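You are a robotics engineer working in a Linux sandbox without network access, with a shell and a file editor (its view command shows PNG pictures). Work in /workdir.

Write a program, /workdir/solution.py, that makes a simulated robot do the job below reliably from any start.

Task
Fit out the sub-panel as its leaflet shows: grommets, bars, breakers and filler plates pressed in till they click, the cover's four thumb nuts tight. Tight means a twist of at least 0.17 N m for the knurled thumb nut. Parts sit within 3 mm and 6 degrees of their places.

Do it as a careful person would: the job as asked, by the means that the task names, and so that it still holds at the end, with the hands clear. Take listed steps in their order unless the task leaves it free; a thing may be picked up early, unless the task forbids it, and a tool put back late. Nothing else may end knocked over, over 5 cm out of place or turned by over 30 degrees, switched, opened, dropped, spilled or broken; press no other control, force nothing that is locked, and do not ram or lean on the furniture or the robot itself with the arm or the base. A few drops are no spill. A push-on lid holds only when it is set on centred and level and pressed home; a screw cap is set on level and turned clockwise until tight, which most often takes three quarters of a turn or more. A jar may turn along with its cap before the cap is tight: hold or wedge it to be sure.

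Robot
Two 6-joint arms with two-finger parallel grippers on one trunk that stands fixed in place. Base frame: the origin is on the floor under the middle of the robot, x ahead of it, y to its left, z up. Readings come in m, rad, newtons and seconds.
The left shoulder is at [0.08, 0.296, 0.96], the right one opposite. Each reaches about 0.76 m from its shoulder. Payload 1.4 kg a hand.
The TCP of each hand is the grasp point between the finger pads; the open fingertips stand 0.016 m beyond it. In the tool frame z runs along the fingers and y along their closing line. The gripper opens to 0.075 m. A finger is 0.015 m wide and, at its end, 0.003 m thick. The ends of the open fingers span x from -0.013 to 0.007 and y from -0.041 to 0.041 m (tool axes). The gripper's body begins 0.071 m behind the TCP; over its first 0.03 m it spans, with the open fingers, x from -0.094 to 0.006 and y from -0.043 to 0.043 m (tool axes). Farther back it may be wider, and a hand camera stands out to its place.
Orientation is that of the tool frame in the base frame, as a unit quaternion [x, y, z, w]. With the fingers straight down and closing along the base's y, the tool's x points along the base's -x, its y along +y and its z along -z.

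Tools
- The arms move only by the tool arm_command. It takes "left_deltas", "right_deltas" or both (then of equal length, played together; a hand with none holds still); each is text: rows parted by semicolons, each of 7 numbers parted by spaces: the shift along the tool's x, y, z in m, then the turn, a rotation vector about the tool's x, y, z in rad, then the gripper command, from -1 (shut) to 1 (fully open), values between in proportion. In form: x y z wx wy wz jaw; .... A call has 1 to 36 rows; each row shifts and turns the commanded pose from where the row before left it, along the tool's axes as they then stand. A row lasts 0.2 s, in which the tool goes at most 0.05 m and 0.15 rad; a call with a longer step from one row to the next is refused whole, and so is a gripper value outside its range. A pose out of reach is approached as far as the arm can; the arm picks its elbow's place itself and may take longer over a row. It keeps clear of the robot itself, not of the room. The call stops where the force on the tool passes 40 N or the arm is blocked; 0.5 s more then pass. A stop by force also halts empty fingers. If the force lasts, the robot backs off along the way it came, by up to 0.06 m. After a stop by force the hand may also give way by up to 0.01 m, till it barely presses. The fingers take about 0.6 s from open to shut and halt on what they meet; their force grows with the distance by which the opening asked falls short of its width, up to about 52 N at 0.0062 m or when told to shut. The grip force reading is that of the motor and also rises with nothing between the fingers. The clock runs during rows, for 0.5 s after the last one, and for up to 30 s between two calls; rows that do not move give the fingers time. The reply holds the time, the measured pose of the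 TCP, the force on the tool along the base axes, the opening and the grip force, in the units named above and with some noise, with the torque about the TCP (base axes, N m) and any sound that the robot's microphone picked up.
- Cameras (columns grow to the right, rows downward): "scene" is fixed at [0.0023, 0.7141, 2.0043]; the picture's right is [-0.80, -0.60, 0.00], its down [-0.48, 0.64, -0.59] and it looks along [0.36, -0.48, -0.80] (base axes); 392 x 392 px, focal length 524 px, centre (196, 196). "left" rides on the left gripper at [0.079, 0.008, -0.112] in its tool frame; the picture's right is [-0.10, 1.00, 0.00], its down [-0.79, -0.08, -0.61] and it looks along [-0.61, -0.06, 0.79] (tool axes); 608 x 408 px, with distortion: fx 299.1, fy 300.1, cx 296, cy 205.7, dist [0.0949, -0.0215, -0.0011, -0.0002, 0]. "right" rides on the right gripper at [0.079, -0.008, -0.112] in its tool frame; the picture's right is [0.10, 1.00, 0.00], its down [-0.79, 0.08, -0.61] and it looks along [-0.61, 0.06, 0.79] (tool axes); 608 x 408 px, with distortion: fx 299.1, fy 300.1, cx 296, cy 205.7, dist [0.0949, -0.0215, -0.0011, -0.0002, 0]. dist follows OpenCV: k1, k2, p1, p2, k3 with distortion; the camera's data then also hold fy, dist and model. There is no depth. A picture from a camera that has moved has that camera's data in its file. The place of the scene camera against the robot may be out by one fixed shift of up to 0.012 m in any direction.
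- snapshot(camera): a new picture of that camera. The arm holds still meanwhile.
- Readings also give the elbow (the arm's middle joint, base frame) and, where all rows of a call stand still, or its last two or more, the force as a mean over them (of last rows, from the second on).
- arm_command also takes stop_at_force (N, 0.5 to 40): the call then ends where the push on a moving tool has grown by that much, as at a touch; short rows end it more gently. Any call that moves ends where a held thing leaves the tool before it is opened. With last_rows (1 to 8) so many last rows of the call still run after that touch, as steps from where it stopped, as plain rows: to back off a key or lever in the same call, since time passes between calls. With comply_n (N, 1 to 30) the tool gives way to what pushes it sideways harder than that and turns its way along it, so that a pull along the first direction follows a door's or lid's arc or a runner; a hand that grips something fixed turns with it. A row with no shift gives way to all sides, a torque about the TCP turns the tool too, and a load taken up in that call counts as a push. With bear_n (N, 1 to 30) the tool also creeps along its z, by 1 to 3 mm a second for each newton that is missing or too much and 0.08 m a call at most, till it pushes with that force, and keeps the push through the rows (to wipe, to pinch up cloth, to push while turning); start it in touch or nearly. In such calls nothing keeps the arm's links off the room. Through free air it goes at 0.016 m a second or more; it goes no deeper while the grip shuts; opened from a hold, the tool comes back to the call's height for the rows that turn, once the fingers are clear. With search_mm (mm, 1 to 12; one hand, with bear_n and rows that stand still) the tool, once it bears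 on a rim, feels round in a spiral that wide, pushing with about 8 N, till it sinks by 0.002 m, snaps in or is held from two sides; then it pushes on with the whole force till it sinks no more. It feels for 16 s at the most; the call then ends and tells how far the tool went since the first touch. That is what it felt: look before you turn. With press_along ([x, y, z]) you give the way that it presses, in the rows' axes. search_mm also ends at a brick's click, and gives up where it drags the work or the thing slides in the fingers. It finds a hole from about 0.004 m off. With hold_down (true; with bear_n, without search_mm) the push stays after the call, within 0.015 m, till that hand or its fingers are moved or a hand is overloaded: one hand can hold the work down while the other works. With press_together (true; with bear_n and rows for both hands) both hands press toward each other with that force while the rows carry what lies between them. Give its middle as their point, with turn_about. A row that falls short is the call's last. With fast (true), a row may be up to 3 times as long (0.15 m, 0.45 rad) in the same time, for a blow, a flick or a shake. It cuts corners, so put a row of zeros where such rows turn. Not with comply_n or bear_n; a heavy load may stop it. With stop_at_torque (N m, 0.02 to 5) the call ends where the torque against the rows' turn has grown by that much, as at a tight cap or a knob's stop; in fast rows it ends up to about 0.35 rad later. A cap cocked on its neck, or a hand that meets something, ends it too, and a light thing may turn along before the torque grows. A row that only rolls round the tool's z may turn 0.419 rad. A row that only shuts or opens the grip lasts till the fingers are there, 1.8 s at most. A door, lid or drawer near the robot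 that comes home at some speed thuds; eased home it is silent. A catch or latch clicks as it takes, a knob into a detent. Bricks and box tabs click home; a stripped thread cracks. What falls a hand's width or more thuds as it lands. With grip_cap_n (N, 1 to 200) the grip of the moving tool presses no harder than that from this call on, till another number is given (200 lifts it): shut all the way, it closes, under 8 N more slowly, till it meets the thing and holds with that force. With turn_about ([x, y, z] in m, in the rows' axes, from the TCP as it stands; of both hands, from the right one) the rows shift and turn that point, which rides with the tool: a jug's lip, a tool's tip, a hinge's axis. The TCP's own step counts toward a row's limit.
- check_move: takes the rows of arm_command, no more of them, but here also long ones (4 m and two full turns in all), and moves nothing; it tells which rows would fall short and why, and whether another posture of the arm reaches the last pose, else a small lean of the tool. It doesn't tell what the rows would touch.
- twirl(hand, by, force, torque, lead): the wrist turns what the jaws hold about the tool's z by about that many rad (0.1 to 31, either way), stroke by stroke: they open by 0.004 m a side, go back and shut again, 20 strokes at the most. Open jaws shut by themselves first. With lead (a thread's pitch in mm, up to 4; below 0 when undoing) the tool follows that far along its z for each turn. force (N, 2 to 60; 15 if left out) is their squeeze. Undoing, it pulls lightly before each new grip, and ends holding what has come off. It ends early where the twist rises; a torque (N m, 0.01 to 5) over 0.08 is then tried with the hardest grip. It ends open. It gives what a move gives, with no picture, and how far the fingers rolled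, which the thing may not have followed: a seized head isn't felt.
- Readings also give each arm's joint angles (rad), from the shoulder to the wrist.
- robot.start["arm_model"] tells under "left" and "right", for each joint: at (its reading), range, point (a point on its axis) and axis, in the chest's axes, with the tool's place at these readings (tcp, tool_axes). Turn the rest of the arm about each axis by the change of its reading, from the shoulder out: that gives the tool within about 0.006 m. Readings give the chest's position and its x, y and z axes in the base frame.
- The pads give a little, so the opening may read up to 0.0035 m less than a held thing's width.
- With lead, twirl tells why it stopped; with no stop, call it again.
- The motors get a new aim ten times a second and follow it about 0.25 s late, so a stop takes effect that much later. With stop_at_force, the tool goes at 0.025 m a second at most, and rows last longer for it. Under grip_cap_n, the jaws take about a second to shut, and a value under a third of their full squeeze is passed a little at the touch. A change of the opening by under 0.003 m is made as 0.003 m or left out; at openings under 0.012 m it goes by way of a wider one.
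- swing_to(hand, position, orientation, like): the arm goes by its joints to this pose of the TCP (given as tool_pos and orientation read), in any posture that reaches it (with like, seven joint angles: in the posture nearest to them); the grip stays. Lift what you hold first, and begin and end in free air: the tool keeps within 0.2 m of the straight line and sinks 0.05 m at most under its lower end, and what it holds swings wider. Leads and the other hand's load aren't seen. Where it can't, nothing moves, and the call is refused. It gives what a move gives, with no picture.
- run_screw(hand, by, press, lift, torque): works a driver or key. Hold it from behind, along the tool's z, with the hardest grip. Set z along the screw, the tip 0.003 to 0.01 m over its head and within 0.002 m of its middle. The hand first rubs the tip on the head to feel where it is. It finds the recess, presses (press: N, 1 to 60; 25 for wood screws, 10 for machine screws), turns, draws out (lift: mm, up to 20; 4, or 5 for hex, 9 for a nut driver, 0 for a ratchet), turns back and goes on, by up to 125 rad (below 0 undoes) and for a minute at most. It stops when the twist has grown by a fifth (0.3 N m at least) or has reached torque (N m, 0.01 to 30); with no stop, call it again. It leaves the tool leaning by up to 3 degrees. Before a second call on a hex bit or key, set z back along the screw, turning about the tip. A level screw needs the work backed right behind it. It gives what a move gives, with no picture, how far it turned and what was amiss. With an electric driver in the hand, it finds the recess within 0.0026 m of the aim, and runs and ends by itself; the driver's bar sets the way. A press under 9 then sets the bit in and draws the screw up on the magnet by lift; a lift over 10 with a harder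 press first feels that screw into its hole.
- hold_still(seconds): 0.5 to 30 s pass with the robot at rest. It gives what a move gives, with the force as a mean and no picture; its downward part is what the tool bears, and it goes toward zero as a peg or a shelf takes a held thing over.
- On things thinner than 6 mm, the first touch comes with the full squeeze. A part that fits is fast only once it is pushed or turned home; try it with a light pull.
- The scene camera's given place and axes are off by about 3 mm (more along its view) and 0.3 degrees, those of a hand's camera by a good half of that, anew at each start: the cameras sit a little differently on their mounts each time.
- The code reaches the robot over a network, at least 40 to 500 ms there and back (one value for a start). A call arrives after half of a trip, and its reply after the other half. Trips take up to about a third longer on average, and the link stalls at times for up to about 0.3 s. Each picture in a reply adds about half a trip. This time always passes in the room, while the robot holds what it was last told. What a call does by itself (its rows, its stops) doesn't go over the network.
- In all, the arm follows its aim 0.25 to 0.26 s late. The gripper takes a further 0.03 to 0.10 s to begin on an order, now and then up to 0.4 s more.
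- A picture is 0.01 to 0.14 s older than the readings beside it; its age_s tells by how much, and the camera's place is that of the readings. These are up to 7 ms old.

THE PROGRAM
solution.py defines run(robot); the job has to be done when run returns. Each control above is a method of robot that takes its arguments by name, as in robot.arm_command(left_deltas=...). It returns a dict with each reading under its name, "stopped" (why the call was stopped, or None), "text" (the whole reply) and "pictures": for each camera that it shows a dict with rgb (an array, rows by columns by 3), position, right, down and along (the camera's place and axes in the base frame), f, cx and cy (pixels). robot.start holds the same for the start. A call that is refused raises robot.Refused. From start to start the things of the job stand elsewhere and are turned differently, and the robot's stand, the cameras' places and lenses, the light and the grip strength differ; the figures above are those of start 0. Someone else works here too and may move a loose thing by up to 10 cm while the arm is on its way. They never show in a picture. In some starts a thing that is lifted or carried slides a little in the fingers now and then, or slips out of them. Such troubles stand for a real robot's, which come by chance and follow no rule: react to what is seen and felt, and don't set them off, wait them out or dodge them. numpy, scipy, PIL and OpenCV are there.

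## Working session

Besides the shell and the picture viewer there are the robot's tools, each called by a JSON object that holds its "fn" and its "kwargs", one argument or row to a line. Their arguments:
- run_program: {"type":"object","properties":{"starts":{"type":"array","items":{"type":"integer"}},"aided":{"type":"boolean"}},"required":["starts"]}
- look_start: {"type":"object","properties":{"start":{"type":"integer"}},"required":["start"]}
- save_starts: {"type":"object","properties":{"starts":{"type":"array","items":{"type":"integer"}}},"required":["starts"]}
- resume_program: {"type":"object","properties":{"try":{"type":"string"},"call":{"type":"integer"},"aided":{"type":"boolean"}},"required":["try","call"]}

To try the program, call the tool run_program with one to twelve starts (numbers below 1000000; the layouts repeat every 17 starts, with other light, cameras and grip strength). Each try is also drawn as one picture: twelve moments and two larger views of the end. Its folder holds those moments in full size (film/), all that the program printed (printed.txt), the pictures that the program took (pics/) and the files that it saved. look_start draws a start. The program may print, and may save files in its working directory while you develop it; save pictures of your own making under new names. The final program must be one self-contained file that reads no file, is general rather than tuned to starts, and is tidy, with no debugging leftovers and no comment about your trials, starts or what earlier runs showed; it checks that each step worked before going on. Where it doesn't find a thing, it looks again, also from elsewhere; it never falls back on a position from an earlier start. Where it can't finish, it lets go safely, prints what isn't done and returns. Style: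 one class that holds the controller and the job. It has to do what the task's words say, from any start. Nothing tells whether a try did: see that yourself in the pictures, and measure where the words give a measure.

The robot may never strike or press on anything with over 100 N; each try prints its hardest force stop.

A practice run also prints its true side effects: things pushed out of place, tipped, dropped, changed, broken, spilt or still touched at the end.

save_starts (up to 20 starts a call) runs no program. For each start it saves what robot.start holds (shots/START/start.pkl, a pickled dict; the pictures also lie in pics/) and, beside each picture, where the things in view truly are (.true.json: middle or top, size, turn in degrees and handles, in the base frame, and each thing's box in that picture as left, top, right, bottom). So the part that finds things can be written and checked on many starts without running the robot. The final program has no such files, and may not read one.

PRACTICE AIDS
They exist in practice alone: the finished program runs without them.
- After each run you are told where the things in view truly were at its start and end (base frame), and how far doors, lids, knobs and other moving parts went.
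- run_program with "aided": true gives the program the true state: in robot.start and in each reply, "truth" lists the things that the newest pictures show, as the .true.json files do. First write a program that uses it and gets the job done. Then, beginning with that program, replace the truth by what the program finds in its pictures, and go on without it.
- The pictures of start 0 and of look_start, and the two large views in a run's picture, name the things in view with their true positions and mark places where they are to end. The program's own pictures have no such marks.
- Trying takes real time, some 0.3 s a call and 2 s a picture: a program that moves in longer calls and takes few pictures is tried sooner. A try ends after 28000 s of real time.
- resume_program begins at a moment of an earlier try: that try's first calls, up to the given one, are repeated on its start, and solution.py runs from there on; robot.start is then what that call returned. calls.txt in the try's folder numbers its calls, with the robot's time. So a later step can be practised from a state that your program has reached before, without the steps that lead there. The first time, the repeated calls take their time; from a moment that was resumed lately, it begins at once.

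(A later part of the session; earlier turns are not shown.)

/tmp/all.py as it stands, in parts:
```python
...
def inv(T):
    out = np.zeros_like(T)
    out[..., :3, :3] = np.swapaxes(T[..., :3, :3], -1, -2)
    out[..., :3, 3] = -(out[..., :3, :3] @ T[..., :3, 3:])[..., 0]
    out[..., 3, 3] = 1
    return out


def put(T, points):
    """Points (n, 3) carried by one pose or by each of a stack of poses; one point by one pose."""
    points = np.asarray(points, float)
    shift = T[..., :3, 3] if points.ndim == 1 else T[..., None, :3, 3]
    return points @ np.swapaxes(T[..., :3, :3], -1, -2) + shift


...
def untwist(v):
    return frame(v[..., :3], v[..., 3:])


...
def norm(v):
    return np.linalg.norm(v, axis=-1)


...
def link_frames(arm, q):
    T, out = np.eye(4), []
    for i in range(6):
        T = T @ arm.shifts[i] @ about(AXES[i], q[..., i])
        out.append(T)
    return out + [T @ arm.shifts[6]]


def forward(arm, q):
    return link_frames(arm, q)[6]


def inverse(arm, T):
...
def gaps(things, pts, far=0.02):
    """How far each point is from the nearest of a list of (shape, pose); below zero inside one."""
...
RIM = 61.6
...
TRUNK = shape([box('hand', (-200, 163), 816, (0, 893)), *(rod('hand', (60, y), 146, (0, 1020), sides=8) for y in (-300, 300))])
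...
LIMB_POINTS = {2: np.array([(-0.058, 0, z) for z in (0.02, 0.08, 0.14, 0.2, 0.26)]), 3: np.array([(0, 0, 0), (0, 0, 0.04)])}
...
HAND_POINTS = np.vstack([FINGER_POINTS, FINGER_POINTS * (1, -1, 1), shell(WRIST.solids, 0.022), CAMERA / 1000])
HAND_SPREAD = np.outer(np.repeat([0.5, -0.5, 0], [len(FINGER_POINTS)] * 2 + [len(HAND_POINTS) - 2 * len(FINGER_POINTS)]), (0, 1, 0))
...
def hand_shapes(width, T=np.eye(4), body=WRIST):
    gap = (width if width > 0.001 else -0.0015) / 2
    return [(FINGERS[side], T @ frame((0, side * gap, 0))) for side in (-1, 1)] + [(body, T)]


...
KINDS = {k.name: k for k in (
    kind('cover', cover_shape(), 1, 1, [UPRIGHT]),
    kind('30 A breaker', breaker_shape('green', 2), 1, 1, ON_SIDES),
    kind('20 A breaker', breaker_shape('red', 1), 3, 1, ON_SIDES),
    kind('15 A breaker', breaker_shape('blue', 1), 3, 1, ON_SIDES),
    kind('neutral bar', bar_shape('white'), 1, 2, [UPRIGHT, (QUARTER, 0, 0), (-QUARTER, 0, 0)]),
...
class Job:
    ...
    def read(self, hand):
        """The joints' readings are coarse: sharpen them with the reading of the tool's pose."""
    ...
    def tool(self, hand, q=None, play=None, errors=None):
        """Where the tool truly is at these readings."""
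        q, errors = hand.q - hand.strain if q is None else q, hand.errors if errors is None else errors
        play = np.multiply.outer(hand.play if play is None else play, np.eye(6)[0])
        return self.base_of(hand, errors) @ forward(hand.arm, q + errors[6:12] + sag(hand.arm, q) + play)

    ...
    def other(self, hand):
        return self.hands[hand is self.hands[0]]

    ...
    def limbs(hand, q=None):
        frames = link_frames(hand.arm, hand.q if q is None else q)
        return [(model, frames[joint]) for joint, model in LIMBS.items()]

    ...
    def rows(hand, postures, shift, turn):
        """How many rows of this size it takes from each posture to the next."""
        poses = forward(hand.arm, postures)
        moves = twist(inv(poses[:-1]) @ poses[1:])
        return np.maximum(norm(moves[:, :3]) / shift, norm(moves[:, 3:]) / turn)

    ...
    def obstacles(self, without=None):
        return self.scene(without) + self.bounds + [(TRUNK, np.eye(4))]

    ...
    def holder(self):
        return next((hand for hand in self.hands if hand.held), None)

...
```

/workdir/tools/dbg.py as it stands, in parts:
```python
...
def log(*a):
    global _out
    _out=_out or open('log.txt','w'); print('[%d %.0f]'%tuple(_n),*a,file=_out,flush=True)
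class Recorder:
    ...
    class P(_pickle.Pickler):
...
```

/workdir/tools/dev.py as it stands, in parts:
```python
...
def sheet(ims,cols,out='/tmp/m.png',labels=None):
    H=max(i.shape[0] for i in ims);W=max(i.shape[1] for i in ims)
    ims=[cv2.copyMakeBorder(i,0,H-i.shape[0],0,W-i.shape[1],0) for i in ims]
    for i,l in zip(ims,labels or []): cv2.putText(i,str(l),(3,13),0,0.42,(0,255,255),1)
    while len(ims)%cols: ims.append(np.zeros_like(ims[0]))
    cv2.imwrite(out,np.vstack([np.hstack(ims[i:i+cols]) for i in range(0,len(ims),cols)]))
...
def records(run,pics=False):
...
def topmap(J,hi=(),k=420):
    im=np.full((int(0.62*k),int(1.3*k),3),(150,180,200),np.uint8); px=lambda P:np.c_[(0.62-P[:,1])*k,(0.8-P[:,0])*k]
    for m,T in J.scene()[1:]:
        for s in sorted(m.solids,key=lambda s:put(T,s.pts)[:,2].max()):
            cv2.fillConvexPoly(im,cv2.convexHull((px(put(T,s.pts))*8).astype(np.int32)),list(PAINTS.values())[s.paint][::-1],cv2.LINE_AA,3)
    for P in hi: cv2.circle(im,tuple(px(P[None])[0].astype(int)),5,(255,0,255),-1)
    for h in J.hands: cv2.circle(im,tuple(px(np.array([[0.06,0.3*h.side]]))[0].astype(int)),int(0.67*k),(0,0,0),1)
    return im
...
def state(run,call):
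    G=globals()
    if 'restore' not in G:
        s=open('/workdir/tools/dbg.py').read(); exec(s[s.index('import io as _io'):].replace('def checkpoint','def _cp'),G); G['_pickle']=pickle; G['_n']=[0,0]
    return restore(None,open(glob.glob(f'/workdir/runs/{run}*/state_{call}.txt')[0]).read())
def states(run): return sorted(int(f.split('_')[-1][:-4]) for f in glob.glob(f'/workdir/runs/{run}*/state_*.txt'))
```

View /tmp/m.png

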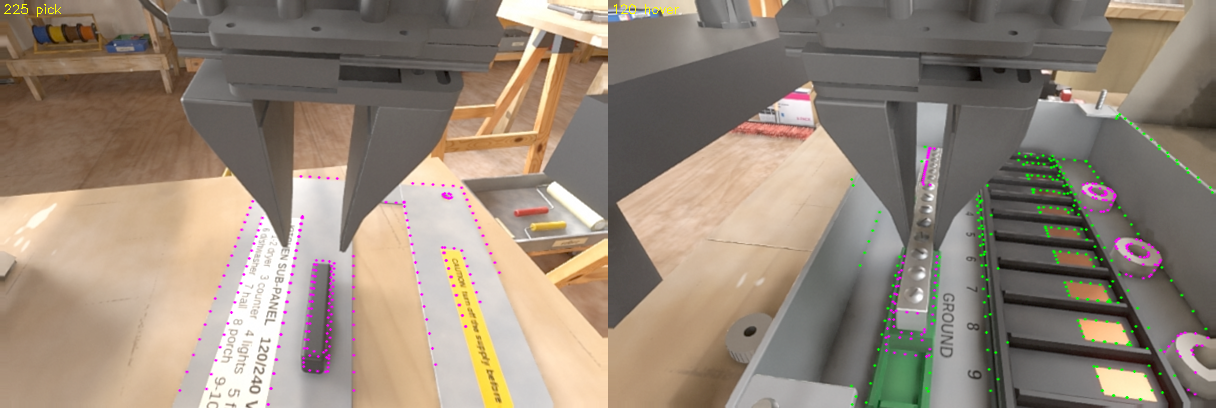

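```bash
cd /workdir/tools && ./r <<'E'
J=state('037_start32',1873); R=records('037_start32'); h=J.hands[1]
print(J.panel[:3,3].round(3), h.arm.limits.round(2).tolist())
for i in [1902,1903,1904,1908,1911,1912,1913,1916]:
    n,k,r=R[i]; J.reading=r; J.read(h); T=J.tool(h)
    pts=put(T,HAND_POINTS+h.width*HAND_SPREAD); g=gaps([t for t in J.obstacles() if t[0] is not KINDS['cover'].model],pts,0.05); k_=g.argmin()
    print(i,T[:3,3].round(3),T[:3,2].round(2),T[:3,0].round(2),h.q.round(2),h.force,'gap %.1f'%(g.min()*1000),(HAND_POINTS[k_]*1000).round(),pts[k_].round(3),r['stopped'])
print([ (x['name'],x['centre'],x['yaw'],x['tilt'],x['foot_top_z']) for x in R[1916][2]['truth'] if 'cover' in x['name']])
print(R[1916][2]['text'][:300])
E
```

```text
[0.423 0.021 0.762] [[-2.58, 3.02], [-1.54, 2.06], [0.03, 3.05], [-1.54, 1.54], [-1.54, 1.54], [-2.06, 2.06]]
1902 [ 0.375 -0.361  0.806] [-0.04 -0.21 -0.98] [ 0.26  0.94 -0.21] [-0.23  0.38  2.1   0.68  0.2   1.62] [0.2 0.5 1.6] gap 49.3 [ 7. -2. 15.] [ 0.362 -0.354  0.789] None
1903 [ 0.375 -0.362  0.791] [-0.04 -0.21 -0.98] [ 0.26  0.94 -0.21] [-0.23  0.42  2.12  0.62  0.2   1.62] [-0.4  0.7  1.3] gap 34.4 [ 7. -2. 15.] [ 0.363 -0.355  0.774] None
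1904 [ 0.374 -0.364  0.79 ] [-0.03 -0.22 -0.98] [ 0.25  0.94 -0.22] [-0.23  0.42  2.12  0.61  0.21  1.62] [0.8 0.3 0.3] gap 33.1 [ 7. -2. 15.] [ 0.362 -0.357  0.773] None
1908 [ 0.375 -0.363  0.789] [-0.03 -0.21 -0.98] [ 0.25  0.94 -0.21] [-0.23  0.41  2.13  0.6   0.2   1.61] [ 2.  -0.9 -0.4] gap 32.5 [ 7. -2. 15.] [ 0.363 -0.356  0.773] None
1911 [ 0.372 -0.362  0.789] [-0.04 -0.21 -0.98] [ 0.25  0.94 -0.21] [-0.23  0.41  2.13  0.61  0.2   1.61] [ 1.2 -0.9 -0.6] gap 32.5 [ 7. -2. 15.] [ 0.36  -0.355  0.773] None
1912 [ 0.375 -0.363  0.779] [-0.04 -0.2  -0.98] [ 0.26  0.94 -0.21] [-0.24  0.45  2.13  0.58  0.19  1.61] [-2.8  1.1 13. ] gap 22.4 [ 7. -2. 15.] [ 0.362 -0.356  0.762] None
1913 [ 0.375 -0.363  0.778] [-0.05 -0.2  -0.98] [ 0.25  0.95 -0.21] [-0.23  0.46  2.11  0.59  0.19  1.61] [-1.3 -0.3 20.2] gap 21.8 [ 7. -2. 15.] [ 0.362 -0.356  0.762] None
1916 [ 0.376 -0.363  0.778] [-0.07 -0.19 -0.98] [ 0.24  0.95 -0.2 ] [-0.24  0.48  2.08  0.63  0.19  1.61] [ 0.1 -0.7 22. ] gap 21.4 [ 7.  2. 15.] [ 0.39  -0.363  0.761] None
[('panel cover', [0.334, -0.355, 0.751], 74.0, 0, [0.74, 0.762])]
time: 3607.9
left_tool_pos: [0.2187, 0.3017, 1.0031]
left_orientation: [0.016, 1.0, 0.015, -0.003]
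left_force: [-0.5, -0.1, -0.2]
left_moment: [-0.01, 0.0, 0.0]
left_width: 0.0624
left_grip_force: 0.1
left_joint angles: [0.023, -0.253, 0.0, 1.955, 1.447, 1.6, -0.009]
left_elbow: [0.0141, 0.301, 1.21
```

```bash
cd /workdir/tools && ./r <<'E'
J=state('037_start32',1873); R=records('037_start32'); h=J.hands[1]; print('bias',h.bias)
aim=forward(h.arm,h.aim)
for i in range(1874,1917):
    n,k,r=R[i]
    if n!='arm_command' or 'right_deltas' not in k: continue
    for row in k['right_deltas'].split(';'): aim=aim@untwist(np.array(row.split(),float)[:6])
    J.reading=r; J.read(h)
    if i>1897 or i%4==0: print(i,len(k['right_deltas'].split(';')),(h.q*1000).round(),((inverse(h.arm,aim)-h.q)*1000).round(),h.force,[x for x in r if 'reach' in x or 'short' in x])
E
grep -h "settle" ../runs/037*/log.txt | awk '{n=0; for(i=1;i<=NF;i++) if($i ~ /\//) n++; c[n]++} END {for(k in c) print k,c[k]}' | sort -n | tr '\n' ';'
```

```text
bias [ 0.01261462 -0.0133914   0.01128315 -0.00060968  0.00490293  0.02166781]
1876 5 [-335.  606. 1754.  789.  -14. -201.] [ -7.  -9.  53. -24.  -5.  -2.] [-0.3  1.1  0.2] []
1880 5 [-332.  627. 1787.  716.  -12. -209.] [ -3. -32.  49. -17.  -0.   3.] [ 3.  -1.9 -1. ] []
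1884 6 [-337.  626. 1784.  717.  -12. -209.] [ -4. -27.  52. -21.  -2.   5.] [ 2.5 -1.4  0. ] []
1888 6 [-334.  684. 1801.  651.   -6. -209.] [ -3. -32.  54. -23.   5.   8.] [ 1.4 -1.1 -2. ] []
1892 6 [-335.  656. 1770.  702.  -12. -204.] [ -2. -61.  30.   7.   2.   7.] [ 1.   0.5 -6.6] []
1896 4 [  -65.   503.  2130.   521.   -46. -1356.] [ 11. -15.  41. -28.  26.  16.] [ 0.9 -1.7  3.4] []
1898 7 [  -70.   412.  2077.   674.   -32. -1360.] [  2. -38.  40. -16.   5.  10.] [-0.1 -0.5 -2.3] []
1900 28 [-192.  288. 2033.  850.  207. 1656.] [ -2. -34.  27.   2.   7.  15.] [-0.1 -0.5 -1.5] []
1902 5 [-228.  377. 2098.  681.  197. 1625.] [ -4. -10.  42. -14.   0.   1.] [0.2 0.5 1.6] []
1903 5 [-229.  415. 2117.  623.  199. 1623.] [ -6.  -5.  42. -14.   0.  -0.] [-0.4  0.7  1.3] []
1904 6 [-230.  415. 2122.  613.  208. 1616.] [  0. -27.  46. -15.   5.   7.] [0.8 0.3 0.3] []
1905 5 [-229.  415. 2123.  607.  202. 1614.] [  0. -29.  47. -11.  -3.   6.] [ 1.5  0.3 -0.4] []
1906 5 [-229.  415. 2126.  616.  202. 1614.] [ -3. -29.  44.  -9.  -2.   7.] [ 2.  -0.4 -0.6] []
1907 5 [-230.  414. 2124.  613.  202. 1614.] [ -2. -28.  45. -18.  -1.   7.] [ 1.9 -0.4 -0.4] []
1908 5 [-229.  414. 2128.  602.  202. 1614.] [ -1. -27.  41.  -8.  -1.   7.] [ 2.  -0.9 -0.4] []
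1909 4 [-232.  414. 2129.  609.  199. 1613.] [  0. -27.  40.  -2.   2.   8.] [ 0.7 -0.2 -0.8] []
1910 4 [-228.  414. 2129.  613.  202. 1613.] [  1. -27.  40.  -7.   7.  10.] [ 1.5 -0.5 -1. ] []
1911 4 [-230.  414. 2129.  613.  201. 1614.] [ -3. -26.  41. -15.   0.   9.] [ 1.2 -0.9 -0.6] []
1912 5 [-237.  449. 2128.  578.  194. 1614.] [ -1.  32.  53. -64.  -1.  15.] [-2.8  1.1 13. ] []
1913 6 [-234.  461. 2112.  595.  194. 1609.] [   4.   53.   79. -107.   10.   20.] [-1.3 -0.3 20.2] []
1914 8 [-236.  468. 2101.  606.  192. 1604.] [   2.   53.   85. -113.    7.   21.] [-1.  -0.4 22.7] []
1915 9 [-236.  475. 2091.  618.  192. 1602.] [   3.   52.   86. -113.    5.   24.] [-0.5 -0.9 22.8] []
1916 9 [-236.  478. 2084.  627.  190. 1606.] [   1.   52.   86. -114.    3.   22.] [ 0.1 -0.7 22. ] []
0 2;1 281;2 149;3 146;4 125;5 275;6 25;7 14;8 114;
```

```bash
cd /workdir/tools && ./r <<'E'
for run in ['037_start32','037_start36','037_start35']:
    print(run)
    for c in states(run)[::3]:
        J=state(run,c); print(c,*[(h.bias*1000).round().astype(int) for h in J.hands],end=' ; ')
    R=records(run); print('\nstops',[(i,r['stopped'][:45]) for i,(n,k,r) in enumerate(R) if r.get('stopped') and 'torque' not in r['stopped']][:8])
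E
```

```text
037_start32
49 [-2  0  0 -2 -1 -3] [  0   4 -13   0  -2   2] ; 210 [  0   4 -20   9   3   0] [-3 -4  0  4 -1 -1] ; 426 [  2   6 -11  10   3  -6] [  9 -11   8 -12  -1  14] ; 622 [  2   3 -11   8   2   0] [  3 -11  15  -2  -1   0] ; 813 [  2   6 -12   4   6   3] [  9 -10   7 -13  -4  13] ; 1256 [ 9  3 -7  3  5  6] [ 10 -11  12  -7  -4  15] ; 1431 [  4  -1 -17   5   5   1] [ 15 -24  24   2   0  23] ; 1506 [ 6 -7 -3  0  3  1] [ 15 -24  24   2   0  23] ; 1586 [ 6  6 -6  1 14  7] [12  4 -4  3 18 -2] ; 1729 [ 3  3 -4  1 11  4] [ 11 -16  21  -8  16  15] ; 1836 [ 2 -3 -3  2  4  3] [12 -3 -3 -2 11 16] ; 
stops [(183, 'stopped in row 10 (left hand): the force on t'), (1739, 'stopped in row 5 (left hand): the held thing ')]
037_start36
37 [ -8   0   5  -7   0 -10] [ 2 -2 -5  4 -1 -1] ; 241 [ -8  -1  -3  -5  -2 -10] [ 0 -7  4  3  1  0] ; 304 [-1  0  2 -9  0 -3] [ -3 -13   3  13  -2   3] ; 401 [-1  6 -2 -8  1 -4] [-4 -5 -2  7 -3 -2] ; 477 [ 1  1 -1 -1 -3  0] [ -6 -11  -1  17  -6  -3] ; 556 [ -2  -6 -12   4  -5  -1] [ -3  12 -21  14  -8   4] ; 634 [ 1 -2 -6  1  3 -1] [ -3 -14  -8  21  -4   3] ; 970 [ 1  5 -5  2  3  0] [ -1 -24  25 -13  -2  -6] ; 1097 [ 3 -2  6  2  8  1] [ -3 -12  -2   5   2 -11] ; 1183 [-2 -4  0  0  1 -3] [ -1 -25 -25  25   3 -11] ; 1369 [-1 -3 -3 -2 -3  0] [ -8  -5  -7   5   0 -13] ; 1599 [ 4  0 -1 -1  1  4] [  2 -25  25 -11  -3   2] ; 1928 [ 2 -2 -3  1  1  2] [ 2 -6  9  2 -1  1] ; 2031 [ 8  5 -9  7  2  9] [ 1  1 -2 -1  1  3] ; 
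stops []
037_start35
38 [ 0 -5  3 -3  0 -3] [  2   8 -21   6  -1  -1] ; 91 [ 0 -5  3 -3  0 -3] [ 1  0 -5  0 -1 -2] ; 176 [ 0 -5  3 -3  0 -3] [  3   4 -17  15   3   2] ; 253 [ 3  0 -4 -2  1  1] [ 4 -5  2 -3 -2 13] ; 333 [ 3  3 -4  1 10 11] [  2  -3 -25  18  15   3] ; 442 [ 2  0 -1  6  4  3] [  8  -4 -12  12   1  11] ; 613 [ 2 -3  1  2  4  4] [  0 -10  -8 -22   3   0] ; 836 [ 2 -3  1  2  4  4] [  0  -9 -18 -10   2  -2] ; 
stops [(594, 'stopped in row 12 (right hand): the arm was b'), (612, 'stopped in row 11 (right hand): the arm was b'), (668, 'stopped in row 11 (right hand): the arm was b'), (685, 'stopped in row 11 (right hand): the arm was b'), (738, 'stopped in row 12 (right hand): the arm was b'), (755, 'stopped in row 11 (right hand): the arm was b'), (814, 'stopped in row 12 (right hand): the arm was b'), (832, 'stopped in row 11 (right hand): the arm was b')]
```

```bash
cd /workdir/tools && ./sg 037_start30 2,4,8,14 | cut -c1-260 | head -30; echo; ./sg 037_start36 0,1,3,4,8,18 | cut -c1-260 | head -44
```

```text
126 SETBACK hole 3 no grommet within reach | SEARCH 8 | found grommet (.266 -.076) 0.60 3598
145 pick grommet right d0 v0.79 >seat (.266 -.076) | seat right d0 v0.95 | dn 0.1 0.3 0.8 | click14
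184 pick neutral bar left d1 v0.16 >hand over (.401 .206)
225 pick ground bar left d1 v0.53 >hand over (.285 .183) | T-7 | FORGET ground bar (.285 .183) v45 | SEARCH 2 | found ground bar (.284 .182) 0.78 27723
232 pick ground bar left d1 v0.53 >hand over (.284 .182) | FORGET ground bar (.284 .182) v48 | SEARCH 2 | found ground bar (.286 .184) 0.74 16421
    ... 5 more alike
272 pick ground bar left d1 v0.53 >hand over (.285 .184) | FORGET ground bar (.285 .184) v66 | SEARCH 2 | T-8 | found ground bar (.284 .182) 0.78 20402
278 pick ground bar left d1 v0.53 >hand over (.284 .182) | FORGET ground bar (.284 .182) v69 | SEARCH 2 | found ground bar (.285 .183) 0.71 25314
    ... 1 more alike
290 SETBACK the green seat the part was not brought to its seat
290 pick ground bar left d1 v0.50 >hand over (.285 .183) | FORGET ground bar (.285 .183) v75 | SEARCH 2 | found ground bar (.285 .183) 0.79 30910
    ... 7 more alike
341 pick ground bar left d1 v0.47 >hand over (.285 .183) | T-5 | FORGET ground bar (.285 .183) v99 | SEARCH 2 | found ground bar (.285 .182) 0.71 27568
347 pick ground bar left d1 v0.48 >hand over (.285 .182) | FORGET ground bar (.285 .182) v102 | SEARCH 2 | found ground bar (.285 .183) 0.71 22836
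353 SETBACK the green seat the part was not brought to its seat
353 pick ground bar left d1 v0.38 >hand over (.285 .183) | FORGET ground bar (.285 .183) v105 | SEARCH 2 | found ground bar (.286 .183) 0.74 19982
    ... 7 more alike
401 pick ground bar left d1 v0.43 >hand over (.284 .182) | T-10 | FORGET ground bar (.284 .182) v129 | SEARCH 2
407 SETBACK the green seat no ground bar within reach | SEARCH 12 | found ground bar (.286 .184) 0.54 10560 | found filler plate (.397 .283) 0.57 7202 | found filler plate (.353 .416) 0.59 7172
436 pick ground bar left d1 v0.38 >hand over (.286 .184) | FORGET ground bar (.286 .184) v144 | SEARCH 2 | found ground bar (.285 .183) 0.74 18546
    ... 4 more alike
469 pick ground bar left d1 v0.43 >hand over (.284 .182) | T-10 | FORGET ground bar (.284 .182) v159 | SEARCH 2 | found ground bar (.285 .182) 0.66 21551
475 pick ground bar left d1 v0.25 >hand over (.285 .182) | FORGET ground bar (.285 .182) v162 | SEARCH 2 | found ground bar (.285 .183) 0.76 22774
    ... 3 more alike
499 SETBACK the green seat the part was not brought to its seat
499 pick ground bar left d1 v0.51 >hand over (.284 .182) | FORGET ground bar (.284 .182) v174 | SEARCH 2 | found ground bar (.285 .183) 0.79 13074
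    ... 2 more alike
517 pick ground bar right d1 v0.26 >hand over (.286 .183)
533 hand over right d1 v0.41 | seat left d0 v0.92 | dn 0.2 -0.4 1.9 | click20
570 pick 30 A left d1 v0.25 >hand over (.465 .4)

found cover (.442 -.502) 0.55 283400 | found 30 A (.314 .249) 0.56 37128 | found 20 A (.609 .356) 0.67 32439 | found 15 A (.541 .247) 0.61 32326 | found 15 A (.413 .086) 0.64 24055 | found 20 A (.444 .217) 0.64 19278 | found 20 A (.55 .107) 0.58 22208 | found 
37 pick grommet right d0 v0.94 >seat (.292 .105) | seat right d0 v0.95 | dn 2.0 -3.9 9.0 | dn 2.0 -4.2 6.4 | dn -0.5 -11.7 7.8 | dn 10.1 -13.3 9.9 | dn 6.5 -13.7 11.0 | dn 3.7 -13.0 11.0 | dn 9.8 -14.5 10.8 | dn 9.4 -15.3 12.0 | dn 12.5 -15.6 13.1 | dn 6.5 -14
185 FAILED hole 1
185 stand right d1 v0.47
193 pick grommet right d0 v0.87 >seat (.281 .095) | seat right d0 v0.94 | dn 0.9 -2.1 2.4 | click20
241 pick grommet right d0 v0.94 >seat [0.307 0. 0.751]
241 pick grommet right d0 v0.94 >seat [0.307 0. 0.751] | closed 0.0/27.0 | FORGET grommet [0.306 -0. 0.751] v33
250 SETBACK hole 2 the fingers missed the part | SEARCH 3 | found grommet (.33 .058) 0.76 2499
258 pick grommet right d0 v0.85 >seat (.33 .058) | seat right d0 v0.95 | dn -0.7 -0.2 9.7 | click14
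292 pick grommet right d0 v0.86 >seat (.324 -.124)
335 pick neutral bar left d0 v0.98 >seat (.343 .132) | closed 0.0/11.0 | FORGET neutral bar (.343 .132) v45
346 SETBACK the white seat the fingers missed the part | SEARCH 3 | found neutral bar (.339 .133) 0.57 17085
352 pick neutral bar left d1 v0.41 >hand over (.339 .133)
361 hand over left d1 v0.54 | seat right d0 v0.97 | dn -1.3 1.1 6.0 | click20
401 pick ground bar left d1 v0.26 >hand over (.393 .204)
401 pick ground bar left d1 v0.26 >hand over (.393 .204)
414 hand over left d1 v0.34 | T-5
424 SETBACK the green seat row 9 (row 9: the arm would meet the other arm; short by 0.012 m and 0.105 rad) | seat right d0 v0.92
426 SETBACK the green seat row 2 (row 2: the arm would meet the other arm; short by 0.006 m and 0.035 rad)
428 SETBACK the green seat row 2 (row 2: the arm would meet the other arm; short by 0.01 m and 0.07 rad) | seat right d0 v0.92 | dn -0.9 0.3 4.1 | dn -1.0 0.5 2.2 | dn -0.3 0.3 2.5
477 SETBACK the green seat the part does not show in the fingers | seat right d0 v0.91 | dn -0.0 0.3 0.9 | click14
498 pick 30 A right d1 v0.36 >hand over (.314 .249)
670 pick 20 A left d1 v0.19 >stand (.609 .356)
683 stand left d1 v0.21
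693 pick 20 A right d0 v0.52 >seat (.283 .089) | FORGET 20 A (.283 .089) v84 | SEARCH 2 | found 20 A (.283 .09) 0.46 7902
    ... 2 more alike
713 pick 20 A right d0 v0.46 >seat (.283 .09) | FORGET 20 A (.283 .09) v93 | SEARCH 2
720 SETBACK slot 6 no 20 A within reach | SEARCH 8 | found 20 A (.283 .094) 0.43 6293
739 pick 20 A right d0 v0.39 >seat (.283 .094) | FORGET 20 A (.283 .094) v104 | SEARCH 2 | found 20 A (.283 .09) 0.47 17291
746 pick 20 A right d0 v0.38 >seat (.283 .09) | FORGET 20 A (.283 .09) v107 | SEARCH 2 | T-4 | found 20 A (.283 .089) 0.43 11200
753 pick 20 A right d0 v0.33 >seat (.283 .089) | T-4 | FORGET 20 A (.283 .089) v110 | SEARCH 2 | found 20 A (.283 .091) 0.58 12150
760 pick 20 A right d0 v0.34 >seat (.283 .091) | FORGET 20 A (.283 .091) v113 | SEARCH 2 | found 20 A (.284 .091) 0.41 3963
    ... 1 more alike
772 pick 20 A right d0 v0.34 >seat (.284 .091) | FORGET 20 A (.284 .091) v119 | SEARCH 2
778 SETBACK slot 6 no 20 A within reach | SEARCH 12 | found 20 A (.282 .091) 0.57 29173 | found 15 A (.543 .248) 0.50 25861 | found 15 A (.552 .159) 0.55 23164 | found 15 A (.413 .09) 0.56 9043
808 pick 20 A right d0 v0.37 >seat (.282 .091) | FORGET 20 A (.282 .091) v134 | SEARCH 2 | found 20 A (.283 .09) 0.60 9756
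    ... 5 more alike
847 pick 20 A right d0 v0.33 >seat (.281 .089) | FORGET 20 A (.281 .089) v152 | SEARCH 2 | T-4 | found 20 A (.283 .09) 0.44 9382
854 pick 20 A right d1 v0.27 >seat (.283 .09) | T-5 | FORGET 20 A (.283 .09) v155 | SEARCH 2 | found 20 A (.282 .089) 0.50 14398
861 pick 20 A right d1 v0.32 >seat (.282 .089) | FORGET 20 A (.282 .089) v158 | SEARCH 2 | found 20 A (.283 .09) 0.37 1933
    ... 1 more alike
873 SETBACK slot 6 the part was not brought to its seat
873 pick 20 A right d0 v0.31 >seat (.282 .09) | FORGET 20 A (.282 .09) v164 | SEARCH 2
880 SETBACK slot 6 no 20 A within reach | SEARCH 12 | T-12 | T-13 | T-5 | found cover (.44 -.502) 0.61 191944 | found 15 A (.542 .247) 0.49 24076 | found 15 A (.553 .158) 0.58 15679 | found 15 A (.413 .087) 0.56 15472 | found 20 A (.283 .092) 0.47 7902 | found
```

```bash
cd /workdir/tools && ./sg 037_start30 8 | cut -c1-200 | head -5; ./sg 037_start30 14 | cut -c1-300 | head; ./sg 037_start36 18 | cut -c1-300 | head;  ./sg 037_start33 0 | cut -c1-200 | grep -v "FORGET" | head -14; ./r <<'E'
J=state('037_start30',[c for c in states('037_start30') if c>760][0]); 
print(states('037_start30'))
ims=[topmap(state(f'037_start{s}',states(f'037_start{s}')[0]),k=330) for s in (29,30,31,32,33)]
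ims.append(topmap(J,k=330)); sheet(ims,3,labels=[29,30,31,32,33,'30 later'])
E
```

```text
764 SETBACK slot 6 no 20 A within reach | SEARCH 8
783 SETBACK slot 6 no 20 A within reach | SEARCH 12 | T-5 | found 15 A (.517 .262) 0.56 15520 | found 15 A (.571 .401) 0.50 10781 | found 15 A (.388 .16) 0.50 5997 | found 20 A (.604 .148) 0.62 1829
812 pick 20 A left d2 v0.00 >hand over (.604 .148)
815 SETBACK slot 6 no 20 A within reach | SEARCH 12 | found 20 A (.604 .146) 0.58 34034 | found 15 A (.518 .262) 0.53 23782 | found 15 A (.387 .159) 0.56 11406 | found 15 A (.568 .401) 0.53 9101
843 pick 20 A left d2 v0.00 >hand over (.604 .146)
wound 6.2 True
1348 pick nut right d0 v0.97 >seat (.264 -.139) | closed 0.0/24.0 | FORGET nut (.264 -.14) v307
1358 SETBACK stud 2 the fingers missed the part | SEARCH 3 | found nut (.309 -.175) 0.52 2831
1365 pick nut right d0 v0.89 >seat (.284 -.199) | seat right d0 v0.95 | dn 1.1 1.3 16.6 | dn -0.8 3.1 16.3 | dn 0.9 -0.9 6.2 | arc right 147 lean 18 | wound 6.4 True
1537 pick nut right d0 v1.01 >seat (.323 -.131)
1982 pick filler plate left d1 v0.39 >stand (.524 .347)
1991 stand left d1 v0.39
1997 pick filler plate right d0 v0.78 >seat (.36 .13) | closed 0.0/11.2 | FORGET filler plate (.359 .13) v283
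2011 SETBACK slot 10 the fingers missed the part | SEARCH 3 | found filler plate (.357 .138) 0.56 13381
2019 pick filler plate right d0 v0.74 >seat (.357 .138) | seat right d0 v0.97 | dn -0.5 2.8 7.8 | dn -1.8 2.0 -0.5 | click20
found cover (.408 -.314) 0.61 462768 | found 15 A (.245 .36) 0.63 38052 | found 15 A (.302 .517) 0.60 28030 | found 20 A (.324 .26) 0.63 25638 | found 30 A (.424 .511) 0.50 21487 | found 15 A (.541 .3
39 pick grommet left d0 v0.94 >seat (.261 -.083) | seat left d0 v0.97 | dn -2.5 -5.5 8.8 | dn -4.6 -6.3 8.0 | dn -1.2 -6.5 8.4 | dn -4.2 -7.0 8.1 | dn -3.2 -4.1 8.0 | dn -3.4 -7.5 8.4 | dn -1.9 -4.3 8
211 FAILED hole 1 | seat left d0 v0.41 | dn -2.3 -6.8 9.9 | dn -4.0 -6.8 8.7 | dn -2.4 -6.3 8.4 | dn -3.8 -6.9 8.3 | dn -3.4 -4.4 8.9 | dn -4.8 -7.9 8.4 | dn -3.8 -4.3 8.8 | dn -2.9 -6.8 8.4 | dn -2.1
361 FAILED hole 1
369 pick grommet left d0 v0.90 >seat (.222 -.074) | seat left d0 v0.97 | dn -0.3 -2.9 7.6 | dn 0.6 -6.1 7.0 | dn -3.9 -11.4 12.2 | dn -3.9 -15.7 13.4 | dn -5.4 -16.0 12.2 | dn -10.5 -17.1 21.5
477 SETBACK hole 1 the part does not show in the fingers
477 stand left d1 v0.47
487 pick grommet left d0 v0.90 >seat (.222 -.084) | seat left d0 v0.97 | dn -1.6 -3.4 7.1 | dn -0.9 -4.0 5.7 | dn 1.8 -6.1 7.9 | dn -4.1 -6.0 8.8 | dn -3.1 -5.0 9.1 | dn -3.2 -8.1 8.9 | dn -3.6 -4.9 9
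634 FAILED hole 1 | seat left d0 v0.11 | dn -2.2 -6.4 10.2 | dn -2.4 -6.1 9.1 | dn -0.5 -6.7 9.2 | dn -3.8 -7.1 9.2 | dn -3.5 -5.2 9.2 | dn -3.5 -8.2 9.2 | dn -2.7 -4.6 9.3 | dn -4.2 -7.8 9.2 | dn -2.
791 FAILED hole 1
802 pick grommet left d0 v0.90 >seat (.222 -.074) | T-5 | T-6 | seat left d0 v0.95 | dn -0.6 -3.0 2.1 | click25
846 pick grommet right d1 v0.23 >stand (.282 .091)
[39, 54, 84, 95, 126, 156, 184, 206, 225, 548, 570, 598, 637, 670, 712, 737, 764, 937, 950, 990, 1022, 1048, 1083, 1113, 1125, 1180, 1189, 1348, 1374, 1537, 1553, 1705, 1718, 1920, 1946, 1984, 2012, 2038]
```

View /tmp/m.png

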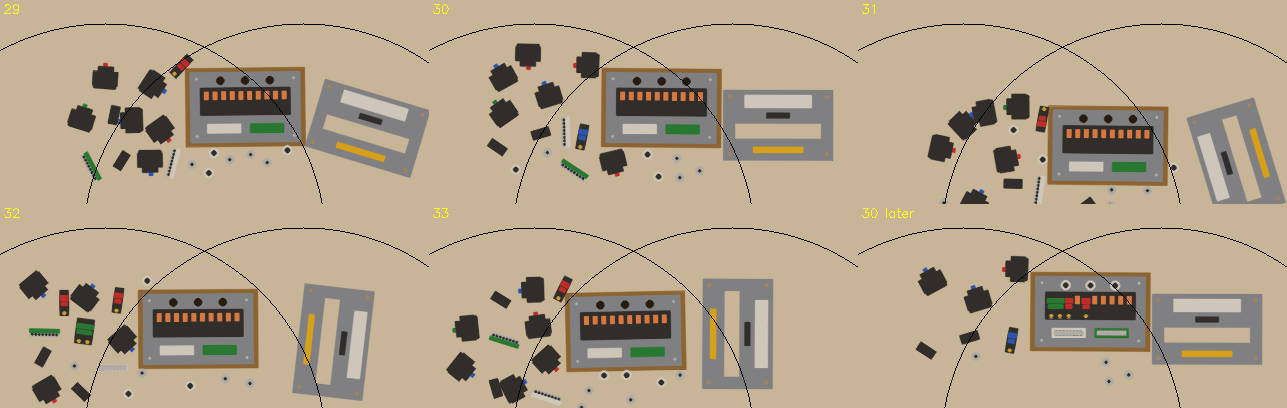

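```bash
cd /workdir/tools && ./r <<'E'
import re
xs=np.arange(-162,162,0.5); ys=np.arange(-102,102,0.5)
rim=np.vstack([np.c_[xs,0*xs+y,0*xs+RIM] for y in(102.4,105,-102.4,-105)]+[np.c_[0*ys+x,ys,0*ys+RIM] for x in(162.4,-162.4)])/1000
for s in (29,30,31,32,33,35,36,39):
    run=f'037_start{s}'; R=records(run); J=None; rows=[]
    for l in open(f'../runs/{run}/log.txt'):
        m=re.match(r'\[(\d+) \d+\] (.*)',l)
        if not m: continue
        n=int(m[1])
        if 'task 3' in l: break
        if 'CHECKPOINT' in l and 'brought' in l:
            J=state(run,n); h=J.holder(); rows=[] 
        if ' down ' in l and J and len(rows)<2:
            J.reading=R[n][2]; J.read(h); T=J.tool(h); pts=put(J.panel,rim); g=gaps(hand_shapes(h.width,T),pts,0.03); Tp=inv(J.panel)@T
            rows.append(0); print(s,n,l.split('|')[-2],'gap %.1f'%(g.min()*1000),(put(inv(T),pts[g.argmin()])*1000).round(),'z',Tp[:3,2].round(2),'x',Tp[:3,0].round(2))
E
```

```text
29 79  2.2 -4.9 9.8  gap 4.8 [-38. -25. -19.] z [ 0.    0.38 -0.92] x [ 0.01 -0.92 -0.38]
29 99  0.4 -5.2 9.9  gap 4.3 [-38. -24. -20.] z [-0.    0.38 -0.92] x [ 0.02 -0.92 -0.38]
29 250  1.9 -4.8 4.8  gap 4.1 [-41.  25. -24.] z [ 0.01  0.41 -0.91] x [ 0.   -0.91 -0.41]
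29 261  -1.0 -5.2 9.6  gap 4.1 [-38. -24. -20.] z [ 0.    0.37 -0.93] x [ 0.01 -0.93 -0.37]
29 430  -0.7 3.0 8.9  gap 9.1 [-37.  26. -12.] z [ 0.12  0.66 -0.74] x [-0.14 -0.73 -0.67]
29 445  -2.4 0.4 9.1  gap 10.9 [-39.  27. -11.] z [ 0.11  0.65 -0.75] x [-0.12 -0.74 -0.66]
29 511  0.6 -3.2 3.9  gap 5.2 [-41.  26. -22.] z [ 0.08  0.48 -0.88] x [-0.14 -0.86 -0.48]
29 525  -1.1 -3.4 7.1  gap 4.5 [-39.  24. -20.] z [ 0.08  0.46 -0.89] x [-0.14 -0.87 -0.46]
29 651  1.2 -3.8 2.9  gap 4.9 [-42. -26. -24.] z [ 0.    0.44 -0.9 ] x [ 0.   -0.9  -0.44]
29 682  -0.3 -3.0 1.4  gap 4.4 [-41.  26. -23.] z [ 0.2   0.54 -0.81] x [-0.27 -0.77 -0.58]
30 80  -1.1 -2.5 2.8  gap 4.0 [-38.  25. -20.] z [ 0.07  0.5  -0.86] x [-0.15 -0.85 -0.5 ]
30 122  0.1 2.1 -0.6  gap 12.0 [-47. -30. -18.] z [-0.01  0.53 -0.85] x [-0.   -0.85 -0.53]
30 180  0.1 0.3 0.8  gap 8.6 [-45.  29. -21.] z [ 0.09  0.5  -0.86] x [-0.15 -0.85 -0.51]
31 97  -1.0 -2.7 5.3  gap 3.0 [-39. -24. -23.] z [-0.01  0.41 -0.91] x [-0.   -0.91 -0.41]
31 108  -0.4 -5.1 5.9  gap 4.1 [-39. -25. -22.] z [-0.01  0.4  -0.92] x [-0.01 -0.92 -0.4 ]
31 226  -2.7 -2.8 9.3  gap 3.6 [-38.  24. -21.] z [-0.01  0.38 -0.92] x [-0.02 -0.92 -0.38]
31 237  -0.5 -5.2 8.6  gap 3.3 [-38.  24. -21.] z [-0.    0.37 -0.93] x [-0.01 -0.93 -0.37]
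31 365  1.8 3.4 8.6  gap 10.5 [-40.  28. -12.] z [ 0.12  0.67 -0.74] x [-0.12 -0.73 -0.68]
31 374  1.6 1.3 8.2  gap 10.3 [-40.  28. -13.] z [ 0.11  0.66 -0.74] x [-0.13 -0.73 -0.67]
31 436  1.6 0.3 8.7  gap 4.5 [-35.  23. -16.] z [ 0.2   0.56 -0.8 ] x [-0.27 -0.76 -0.6 ]
31 472  -0.0 -1.0 1.1  gap 3.5 [-39.  26. -22.] z [ 0.21  0.55 -0.81] x [-0.27 -0.76 -0.59]
32 174  -2.2 1.3 9.0  gap 5.4 [-36. -24. -16.] z [-0.11  0.58 -0.81] x [ 0.15 -0.8  -0.59]
32 243  -2.0 -5.5 10.0  gap 2.0 [-36.  24. -21.] z [ 0.17  0.49 -0.85] x [-0.3  -0.8  -0.52]
32 254  -3.8 -3.5 7.3  gap 1.9 [-36.  23. -22.] z [ 0.17  0.52 -0.84] x [-0.29 -0.79 -0.54]
32 395  1.1 -2.5 2.7  gap 4.1 [-41.  25. -23.] z [ 0.09  0.46 -0.88] x [-0.14 -0.87 -0.47]
32 448  1.0 -2.8 4.5  gap 4.2 [-40.  26. -22.] z [ 0.09  0.49 -0.87] x [-0.14 -0.86 -0.49]
32 462  -1.2 -3.9 4.5  gap 3.7 [-39.  25. -22.] z [ 0.08  0.47 -0.88] x [-0.14 -0.86 -0.48]
32 608  -0.9 1.9 9.1  gap 4.8 [-34.  23. -15.] z [ 0.34  0.59 -0.73] x [-0.36 -0.64 -0.68]
33 86  -2.5 -5.5 8.8  gap 4.5 [-39. -25. -21.] z [-0.01  0.39 -0.92] x [-0.01 -0.92 -0.39]
33 100  -4.6 -6.3 8.0  gap 4.6 [-40. -25. -21.] z [-0.02  0.38 -0.92] x [-0.01 -0.92 -0.38]
33 244  -2.3 -6.8 9.9  gap 4.4 [-39.  25. -21.] z [-0.01  0.4  -0.92] x [-0.02 -0.92 -0.4 ]
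33 256  -4.0 -6.8 8.7  gap 4.5 [-40. -25. -22.] z [-0.02  0.4  -0.92] x [-0.01 -0.92 -0.4 ]
33 416  -0.3 -2.9 7.6  gap 4.2 [-40.  25. -22.] z [-0.01  0.4  -0.92] x [-0.01 -0.92 -0.4 ]
33 429  0.6 -6.1 7.0  gap 3.6 [-40.  25. -23.] z [-0.01  0.37 -0.93] x [-0.01 -0.93 -0.37]
33 519  -1.6 -3.4 7.1  gap 4.6 [-40.  25. -21.] z [-0.01  0.39 -0.92] x [-0.01 -0.92 -0.39]
33 537  -0.9 -4.0 5.7  gap 4.2 [-40.  25. -22.] z [-0.    0.39 -0.92] x [-0.01 -0.92 -0.39]
33 666  -2.2 -6.4 10.2  gap 3.9 [-38.  24. -21.] z [-0.01  0.34 -0.94] x [-0.01 -0.94 -0.34]
33 682  -2.4 -6.1 9.1  gap 3.6 [-38.  24. -21.] z [-0.01  0.34 -0.94] x [-0.01 -0.94 -0.34]
33 840  -0.6 -3.0 2.1  gap 4.2 [-42.  26. -24.] z [ 0.08  0.47 -0.88] x [-0.16 -0.86 -0.48]
35 75  0.6 -0.7 2.5  gap 11.0 [  88.   34. -155.] z [-0.25  0.68 -0.69] x [ 0.24 -0.65 -0.73]
35 124  0.4 -1.4 1.5  gap 14.4 [ 106.   37. -146.] z [-0.    0.66 -0.76] x [ 0.01 -0.76 -0.66]
35 171  -0.8 4.0 9.3  gap 5.5 [-36.  24. -16.] z [ 0.11  0.58 -0.8 ] x [-0.15 -0.79 -0.59]
36 82  2.0 -3.9 9.0  gap 6.0 [-39.  25. -18.] z [ 0.01  0.4  -0.92] x [ 0.01 -0.92 -0.4 ]
36 86  2.0 -4.2 6.4  gap 5.1 [-40.  25. -21.] z [ 0.02  0.4  -0.92] x [ 0.01 -0.92 -0.4 ]
36 236  0.9 -2.1 2.4  gap 4.6 [-40.  26. -22.] z [ 0.09  0.5  -0.86] x [-0.14 -0.85 -0.51]
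36 288  -0.7 -0.2 9.7  gap 6.3 [-38. -25. -17.] z [-0.    0.5  -0.87] x [ 0.   -0.87 -0.5 ]
36 330  -0.4 -1.5 1.8  gap 6.1 [-42.  28. -22.] z [ 0.1   0.56 -0.82] x [-0.13 -0.81 -0.57]
39 69  -0.3 2.3 9.6  gap 4.2 [-35. -24. -17.] z [-0.    0.5  -0.86] x [ 0.   -0.86 -0.5 ]
39 112  1.0 -3.1 5.4  gap 5.3 [-41. -27. -22.] z [ 0.01  0.39 -0.92] x [ 0.01 -0.92 -0.39]
39 126  -0.6 -6.6 8.9  gap 4.8 [-39. -25. -20.] z [ 0.01  0.31 -0.95] x [ 0.01 -0.95 -0.31]
39 195  -0.2 2.8 9.9  gap 5.4 [-35.  25. -15.] z [ 0.49  0.57 -0.66] x [-0.42 -0.5  -0.75]
```

```bash
cd /workdir/tools && ./r <<'E'
for s in (29,35,36,39):
    run=f'037_start{s}'; R=records(run); cs=states(run)
    for i,(n,k,r) in enumerate(R):
        t=[(a,b) for a,b in r.items() if 'out of reach' in a]
        if not t and 'other' not in str(r.get('stopped')): continue
        J=state(run,max(c for c in cs if c<=i)); J.reading=r
        for h in J.hands: J.read(h)
        h=J.hands['right_deltas' in k]; o=J.other(h); out=[]
        for nm,things in (('trunk',[(TRUNK,np.eye(4))]),('ohand',hand_shapes(o.width,J.tool(o))),('olimb',J.limbs(o))):
            pts=put(J.tool(h),HAND_POINTS+h.width*HAND_SPREAD); g=gaps(things,pts,0.05)
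            F=link_frames(h.arm,h.q); L=np.concatenate([put(F[j],p) for j,p in LIMB_POINTS.items()]); gl=gaps(things,L,0.09)-0.038
            out.append(f'{nm} h{g.min()*1000:.0f}{(HAND_POINTS[g.argmin()]*1000).round().astype(int) if g.min()<0.03 else ""} l{gl.min()*1000:.0f}#{gl.argmin()}')
        print(s,i,h.name,(t[0][1] if t else r['stopped'])[16:75].split('the arm')[-1],'|',*out,h.q.round(1))
E
```

```text
29 1073 right e arm would meet the robot's body; short by 0.004 m and 0.0 | trunk h5[ -37   40 -200] l-18#4 ohand h11[-21  -2  -6] l52#0 olimb h45 l52#0 [ 1.3  1.   1.5 -1.3  1.2 -1.7]
29 1076 right 4 (right hand): the force on the tool passed its limit at 4 | trunk h50 l52#0 ohand h-3[ 2 -4  3] l52#0 olimb h44 l52#0 [ 1.   0.1  1.8  0.2  0.2 -1. ]
29 1080 left  can't take that pose from this posture; short by 0. | trunk h50 l52#0 ohand h50 l52#0 olimb h50 l52#0 [-1.   1.2  0.3  1.3 -0.1  0.7]
29 1091 right e arm would meet the robot's body; short by 0.004 m and 0.0 | trunk h7[ -80   40 -200] l-15#4 ohand h10[-19  -2  -3] l52#0 olimb h48 l52#0 [ 1.3  1.1  1.5 -1.4  1.2 -1.8]
29 1094 right e arm would meet the other arm; short by 0.007 m and 0.0 ra | trunk h50 l52#0 ohand h-4[ 3 -5 -3] l52#0 olimb h25[-32 -18 -43] l49#6 [ 1.3  0.6  1.6 -0.7  1.2 -1.7]
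35 688 right  would meet the other arm; short by 0.028 m and 0.0  | trunk h50 l52#0 ohand h27[ -80   40 -200] l52#0 olimb h50 l52#0 [1.1 0.9 1.1 0.4 0.9 0.7]
35 835 right  would meet the other arm; short by 0.022 m and 0.0  | trunk h50 l52#0 ohand h28[ -80   40 -200] l52#0 olimb h50 l52#0 [1.1 0.9 1.1 0.5 0.8 0.7]
35 909 right e arm would meet the other arm; short by 0.011 m and 0.0 ra | trunk h50 l52#0 ohand h39 l52#0 olimb h50 l52#0 [1.1 1.  1.1 0.3 0.8 0.8]
36 424 left e arm would meet the other arm; short by 0.012 m and 0.105  | trunk h50 l52#0 ohand h23[ 2  0 15] l52#0 olimb h32 l52#0 [ 0.1  0.1  1.7  1.5  0.7 -1. ]
36 426 left e arm would meet the other arm; short by 0.006 m and 0.035  | trunk h50 l52#0 ohand h20[ 7  0 15] l52#0 olimb h33 l52#0 [ 0.1  0.1  1.7  1.5  0.7 -0.9]
36 428 left e arm would meet the other arm; short by 0.01 m and 0.07 ra | trunk h50 l52#0 ohand h20[ 7 -2 15] l52#0 olimb h34 l52#0 [ 0.1  0.1  1.7  1.5  0.7 -0.9]
36 939 left  would meet the other arm; short by 0.007 m and 0.0  | trunk h47 l52#0 ohand h46 l52#0 olimb h50 l52#0 [-1.2  0.9  0.8  1.2 -0.3 -1.1]
39 159 right  would meet the other arm; short by 0.018 m and 0.03 | trunk h49 l52#0 ohand h31 l52#0 olimb h50 l52#0 [1.1 0.9 1.1 0.5 0.1 0.1]
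39 770 right  would meet the other arm; short by 0.004 m and 0.01 | trunk h50 l52#0 ohand h44 l52#0 olimb h50 l52#0 [1.2 1.  0.7 1.2 0.3 1.1]
```

```bash
cd /workdir/tools && ./r <<'E'
def skel(J,h):
    F=link_frames(h.arm,h.q); P=np.array([T[:3,3] for T in F]); T=F[6]
    segs={'up':(P[1],P[2]),'fore':(put(F[2],np.array((-0.058,0,0.02))),P[3]),'l3':(P[3],P[4]),'l4':(P[4],put(T,np.array((-0.044,0,-0.11)))),'palm':(put(T,np.array((-0.044,-0.03,-0.08))),put(T,np.array((-0.044,0.03,-0.08)))),'fing':(put(T,np.array((-0.03,0,-0.05))),P[6]),'cam':(put(T,np.array((0.02,0,-0.13))),put(T,np.array((0.088,0,-0.124))))}
    return {k:np.linspace(a,b,12) for k,(a,b) in segs.items()}
for s,ii in ((29,[1094]),(35,[688,835,909]),(36,[424,426,428,939]),(39,[159,770])):
    run=f'037_start{s}'; R=records(run); cs=states(run)
    for i in ii:
        n,k,r=R[i]; J=state(run,max(c for c in cs if c<=i)); J.reading=r
        for h in J.hands: J.read(h)
        h=J.hands['right_deltas' in k]; A,B=skel(J,h),skel(J,J.other(h))
        D=sorted((norm(a[:,None]-b).min(),ka,kb) for ka,a in A.items() for kb,b in B.items())
        print(s,i,*[f'{a}-{b} {d*1000:.0f}' for d,a,b in D[:5]],sep=' | ')
# successful hand-overs: smallest distances by pair
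import re; best={}
for s in (29,30,31,32,35,36):
    run=f'037_start{s}'; R=records(run); cs=states(run); J=state(run,cs[0])
    for i,(n,k,r) in enumerate(R):
        if n!='arm_command' or any('out of reach' in a for a in r) or r['stopped']: continue
        if norm(np.array(r['left_tool_pos'])-r['right_tool_pos'])>0.3: continue
        J.reading=r
        for h in J.hands: J.read(h)
        A,B=[skel(J,h) for h in J.hands]
        for ka,a in A.items():
            for kb,b in B.items():
                key=tuple(sorted((ka,kb))); best[key]=min(best.get(key,9),norm(a[:,None]-b).min())
print({'-'.join(k):round(v*1000) for k,v in best.items() if v<0.2}); print(h.arm.links.round(3).tolist())
E
```

```text
29 | 1094 | fing-cam 22 | fing-l4 77 | fing-palm 78 | fing-fing 86 | palm-cam 96
35 | 688 | l3-palm 125 | l4-palm 125 | l3-fing 151 | l4-fing 151 | fore-palm 155
35 | 835 | l3-palm 128 | l4-palm 128 | fore-palm 152 | l3-fing 153 | l4-fing 153
35 | 909 | l3-palm 149 | fore-palm 153 | l4-palm 155 | l3-fing 162 | l4-fing 162
36 | 424 | fing-palm 83 | fing-cam 83 | fing-l4 97 | fing-l3 108 | fing-fing 113
36 | 426 | fing-palm 78 | fing-cam 86 | fing-l4 95 | fing-l3 108 | fing-fing 110
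36 | 428 | fing-palm 74 | fing-cam 89 | fing-l4 93 | fing-fing 107 | fing-l3 108
36 | 939 | palm-fing 111 | l3-palm 114 | l4-palm 114 | palm-palm 121 | l4-fing 137
39 | 159 | palm-fing 104 | l4-palm 115 | l3-palm 116 | palm-palm 126 | l4-fing 129
39 | 770 | l3-palm 110 | l4-palm 110 | palm-palm 119 | palm-fing 123 | cam-palm 136
{'fore-up': 190, 'l3-up': 127, 'l4-up': 127, 'palm-up': 145, 'fing-up': 150, 'cam-up': 114, 'fore-fore': 183, 'fore-l3': 161, 'fore-l4': 153, 'fore-palm': 117, 'fing-fore': 148, 'cam-fore': 142, 'l3-l3': 161, 'l3-l4': 153, 'l3-palm': 115, 'fing-l3': 107, 'cam-l3': 135, 'l4-l4': 153, 'l4-palm': 112, 'fing-l4': 92, 'cam-l4': 111, 'palm-palm': 84, 'fing-palm': 72, 'cam-palm': 77, 'fing-fing': 15, 'cam-fing': 45, 'cam-cam': 117}
[[0.06, -0.3, 0.919], [0.02, 0.0, 0.041], [0.0, -0.0, 0.264], [-0.06, 0.0, 0.245], [-0.0, -0.0, 0.074], [-0.0, 0.0, 0.0], [0.044, 0.0, 0.166]]
```

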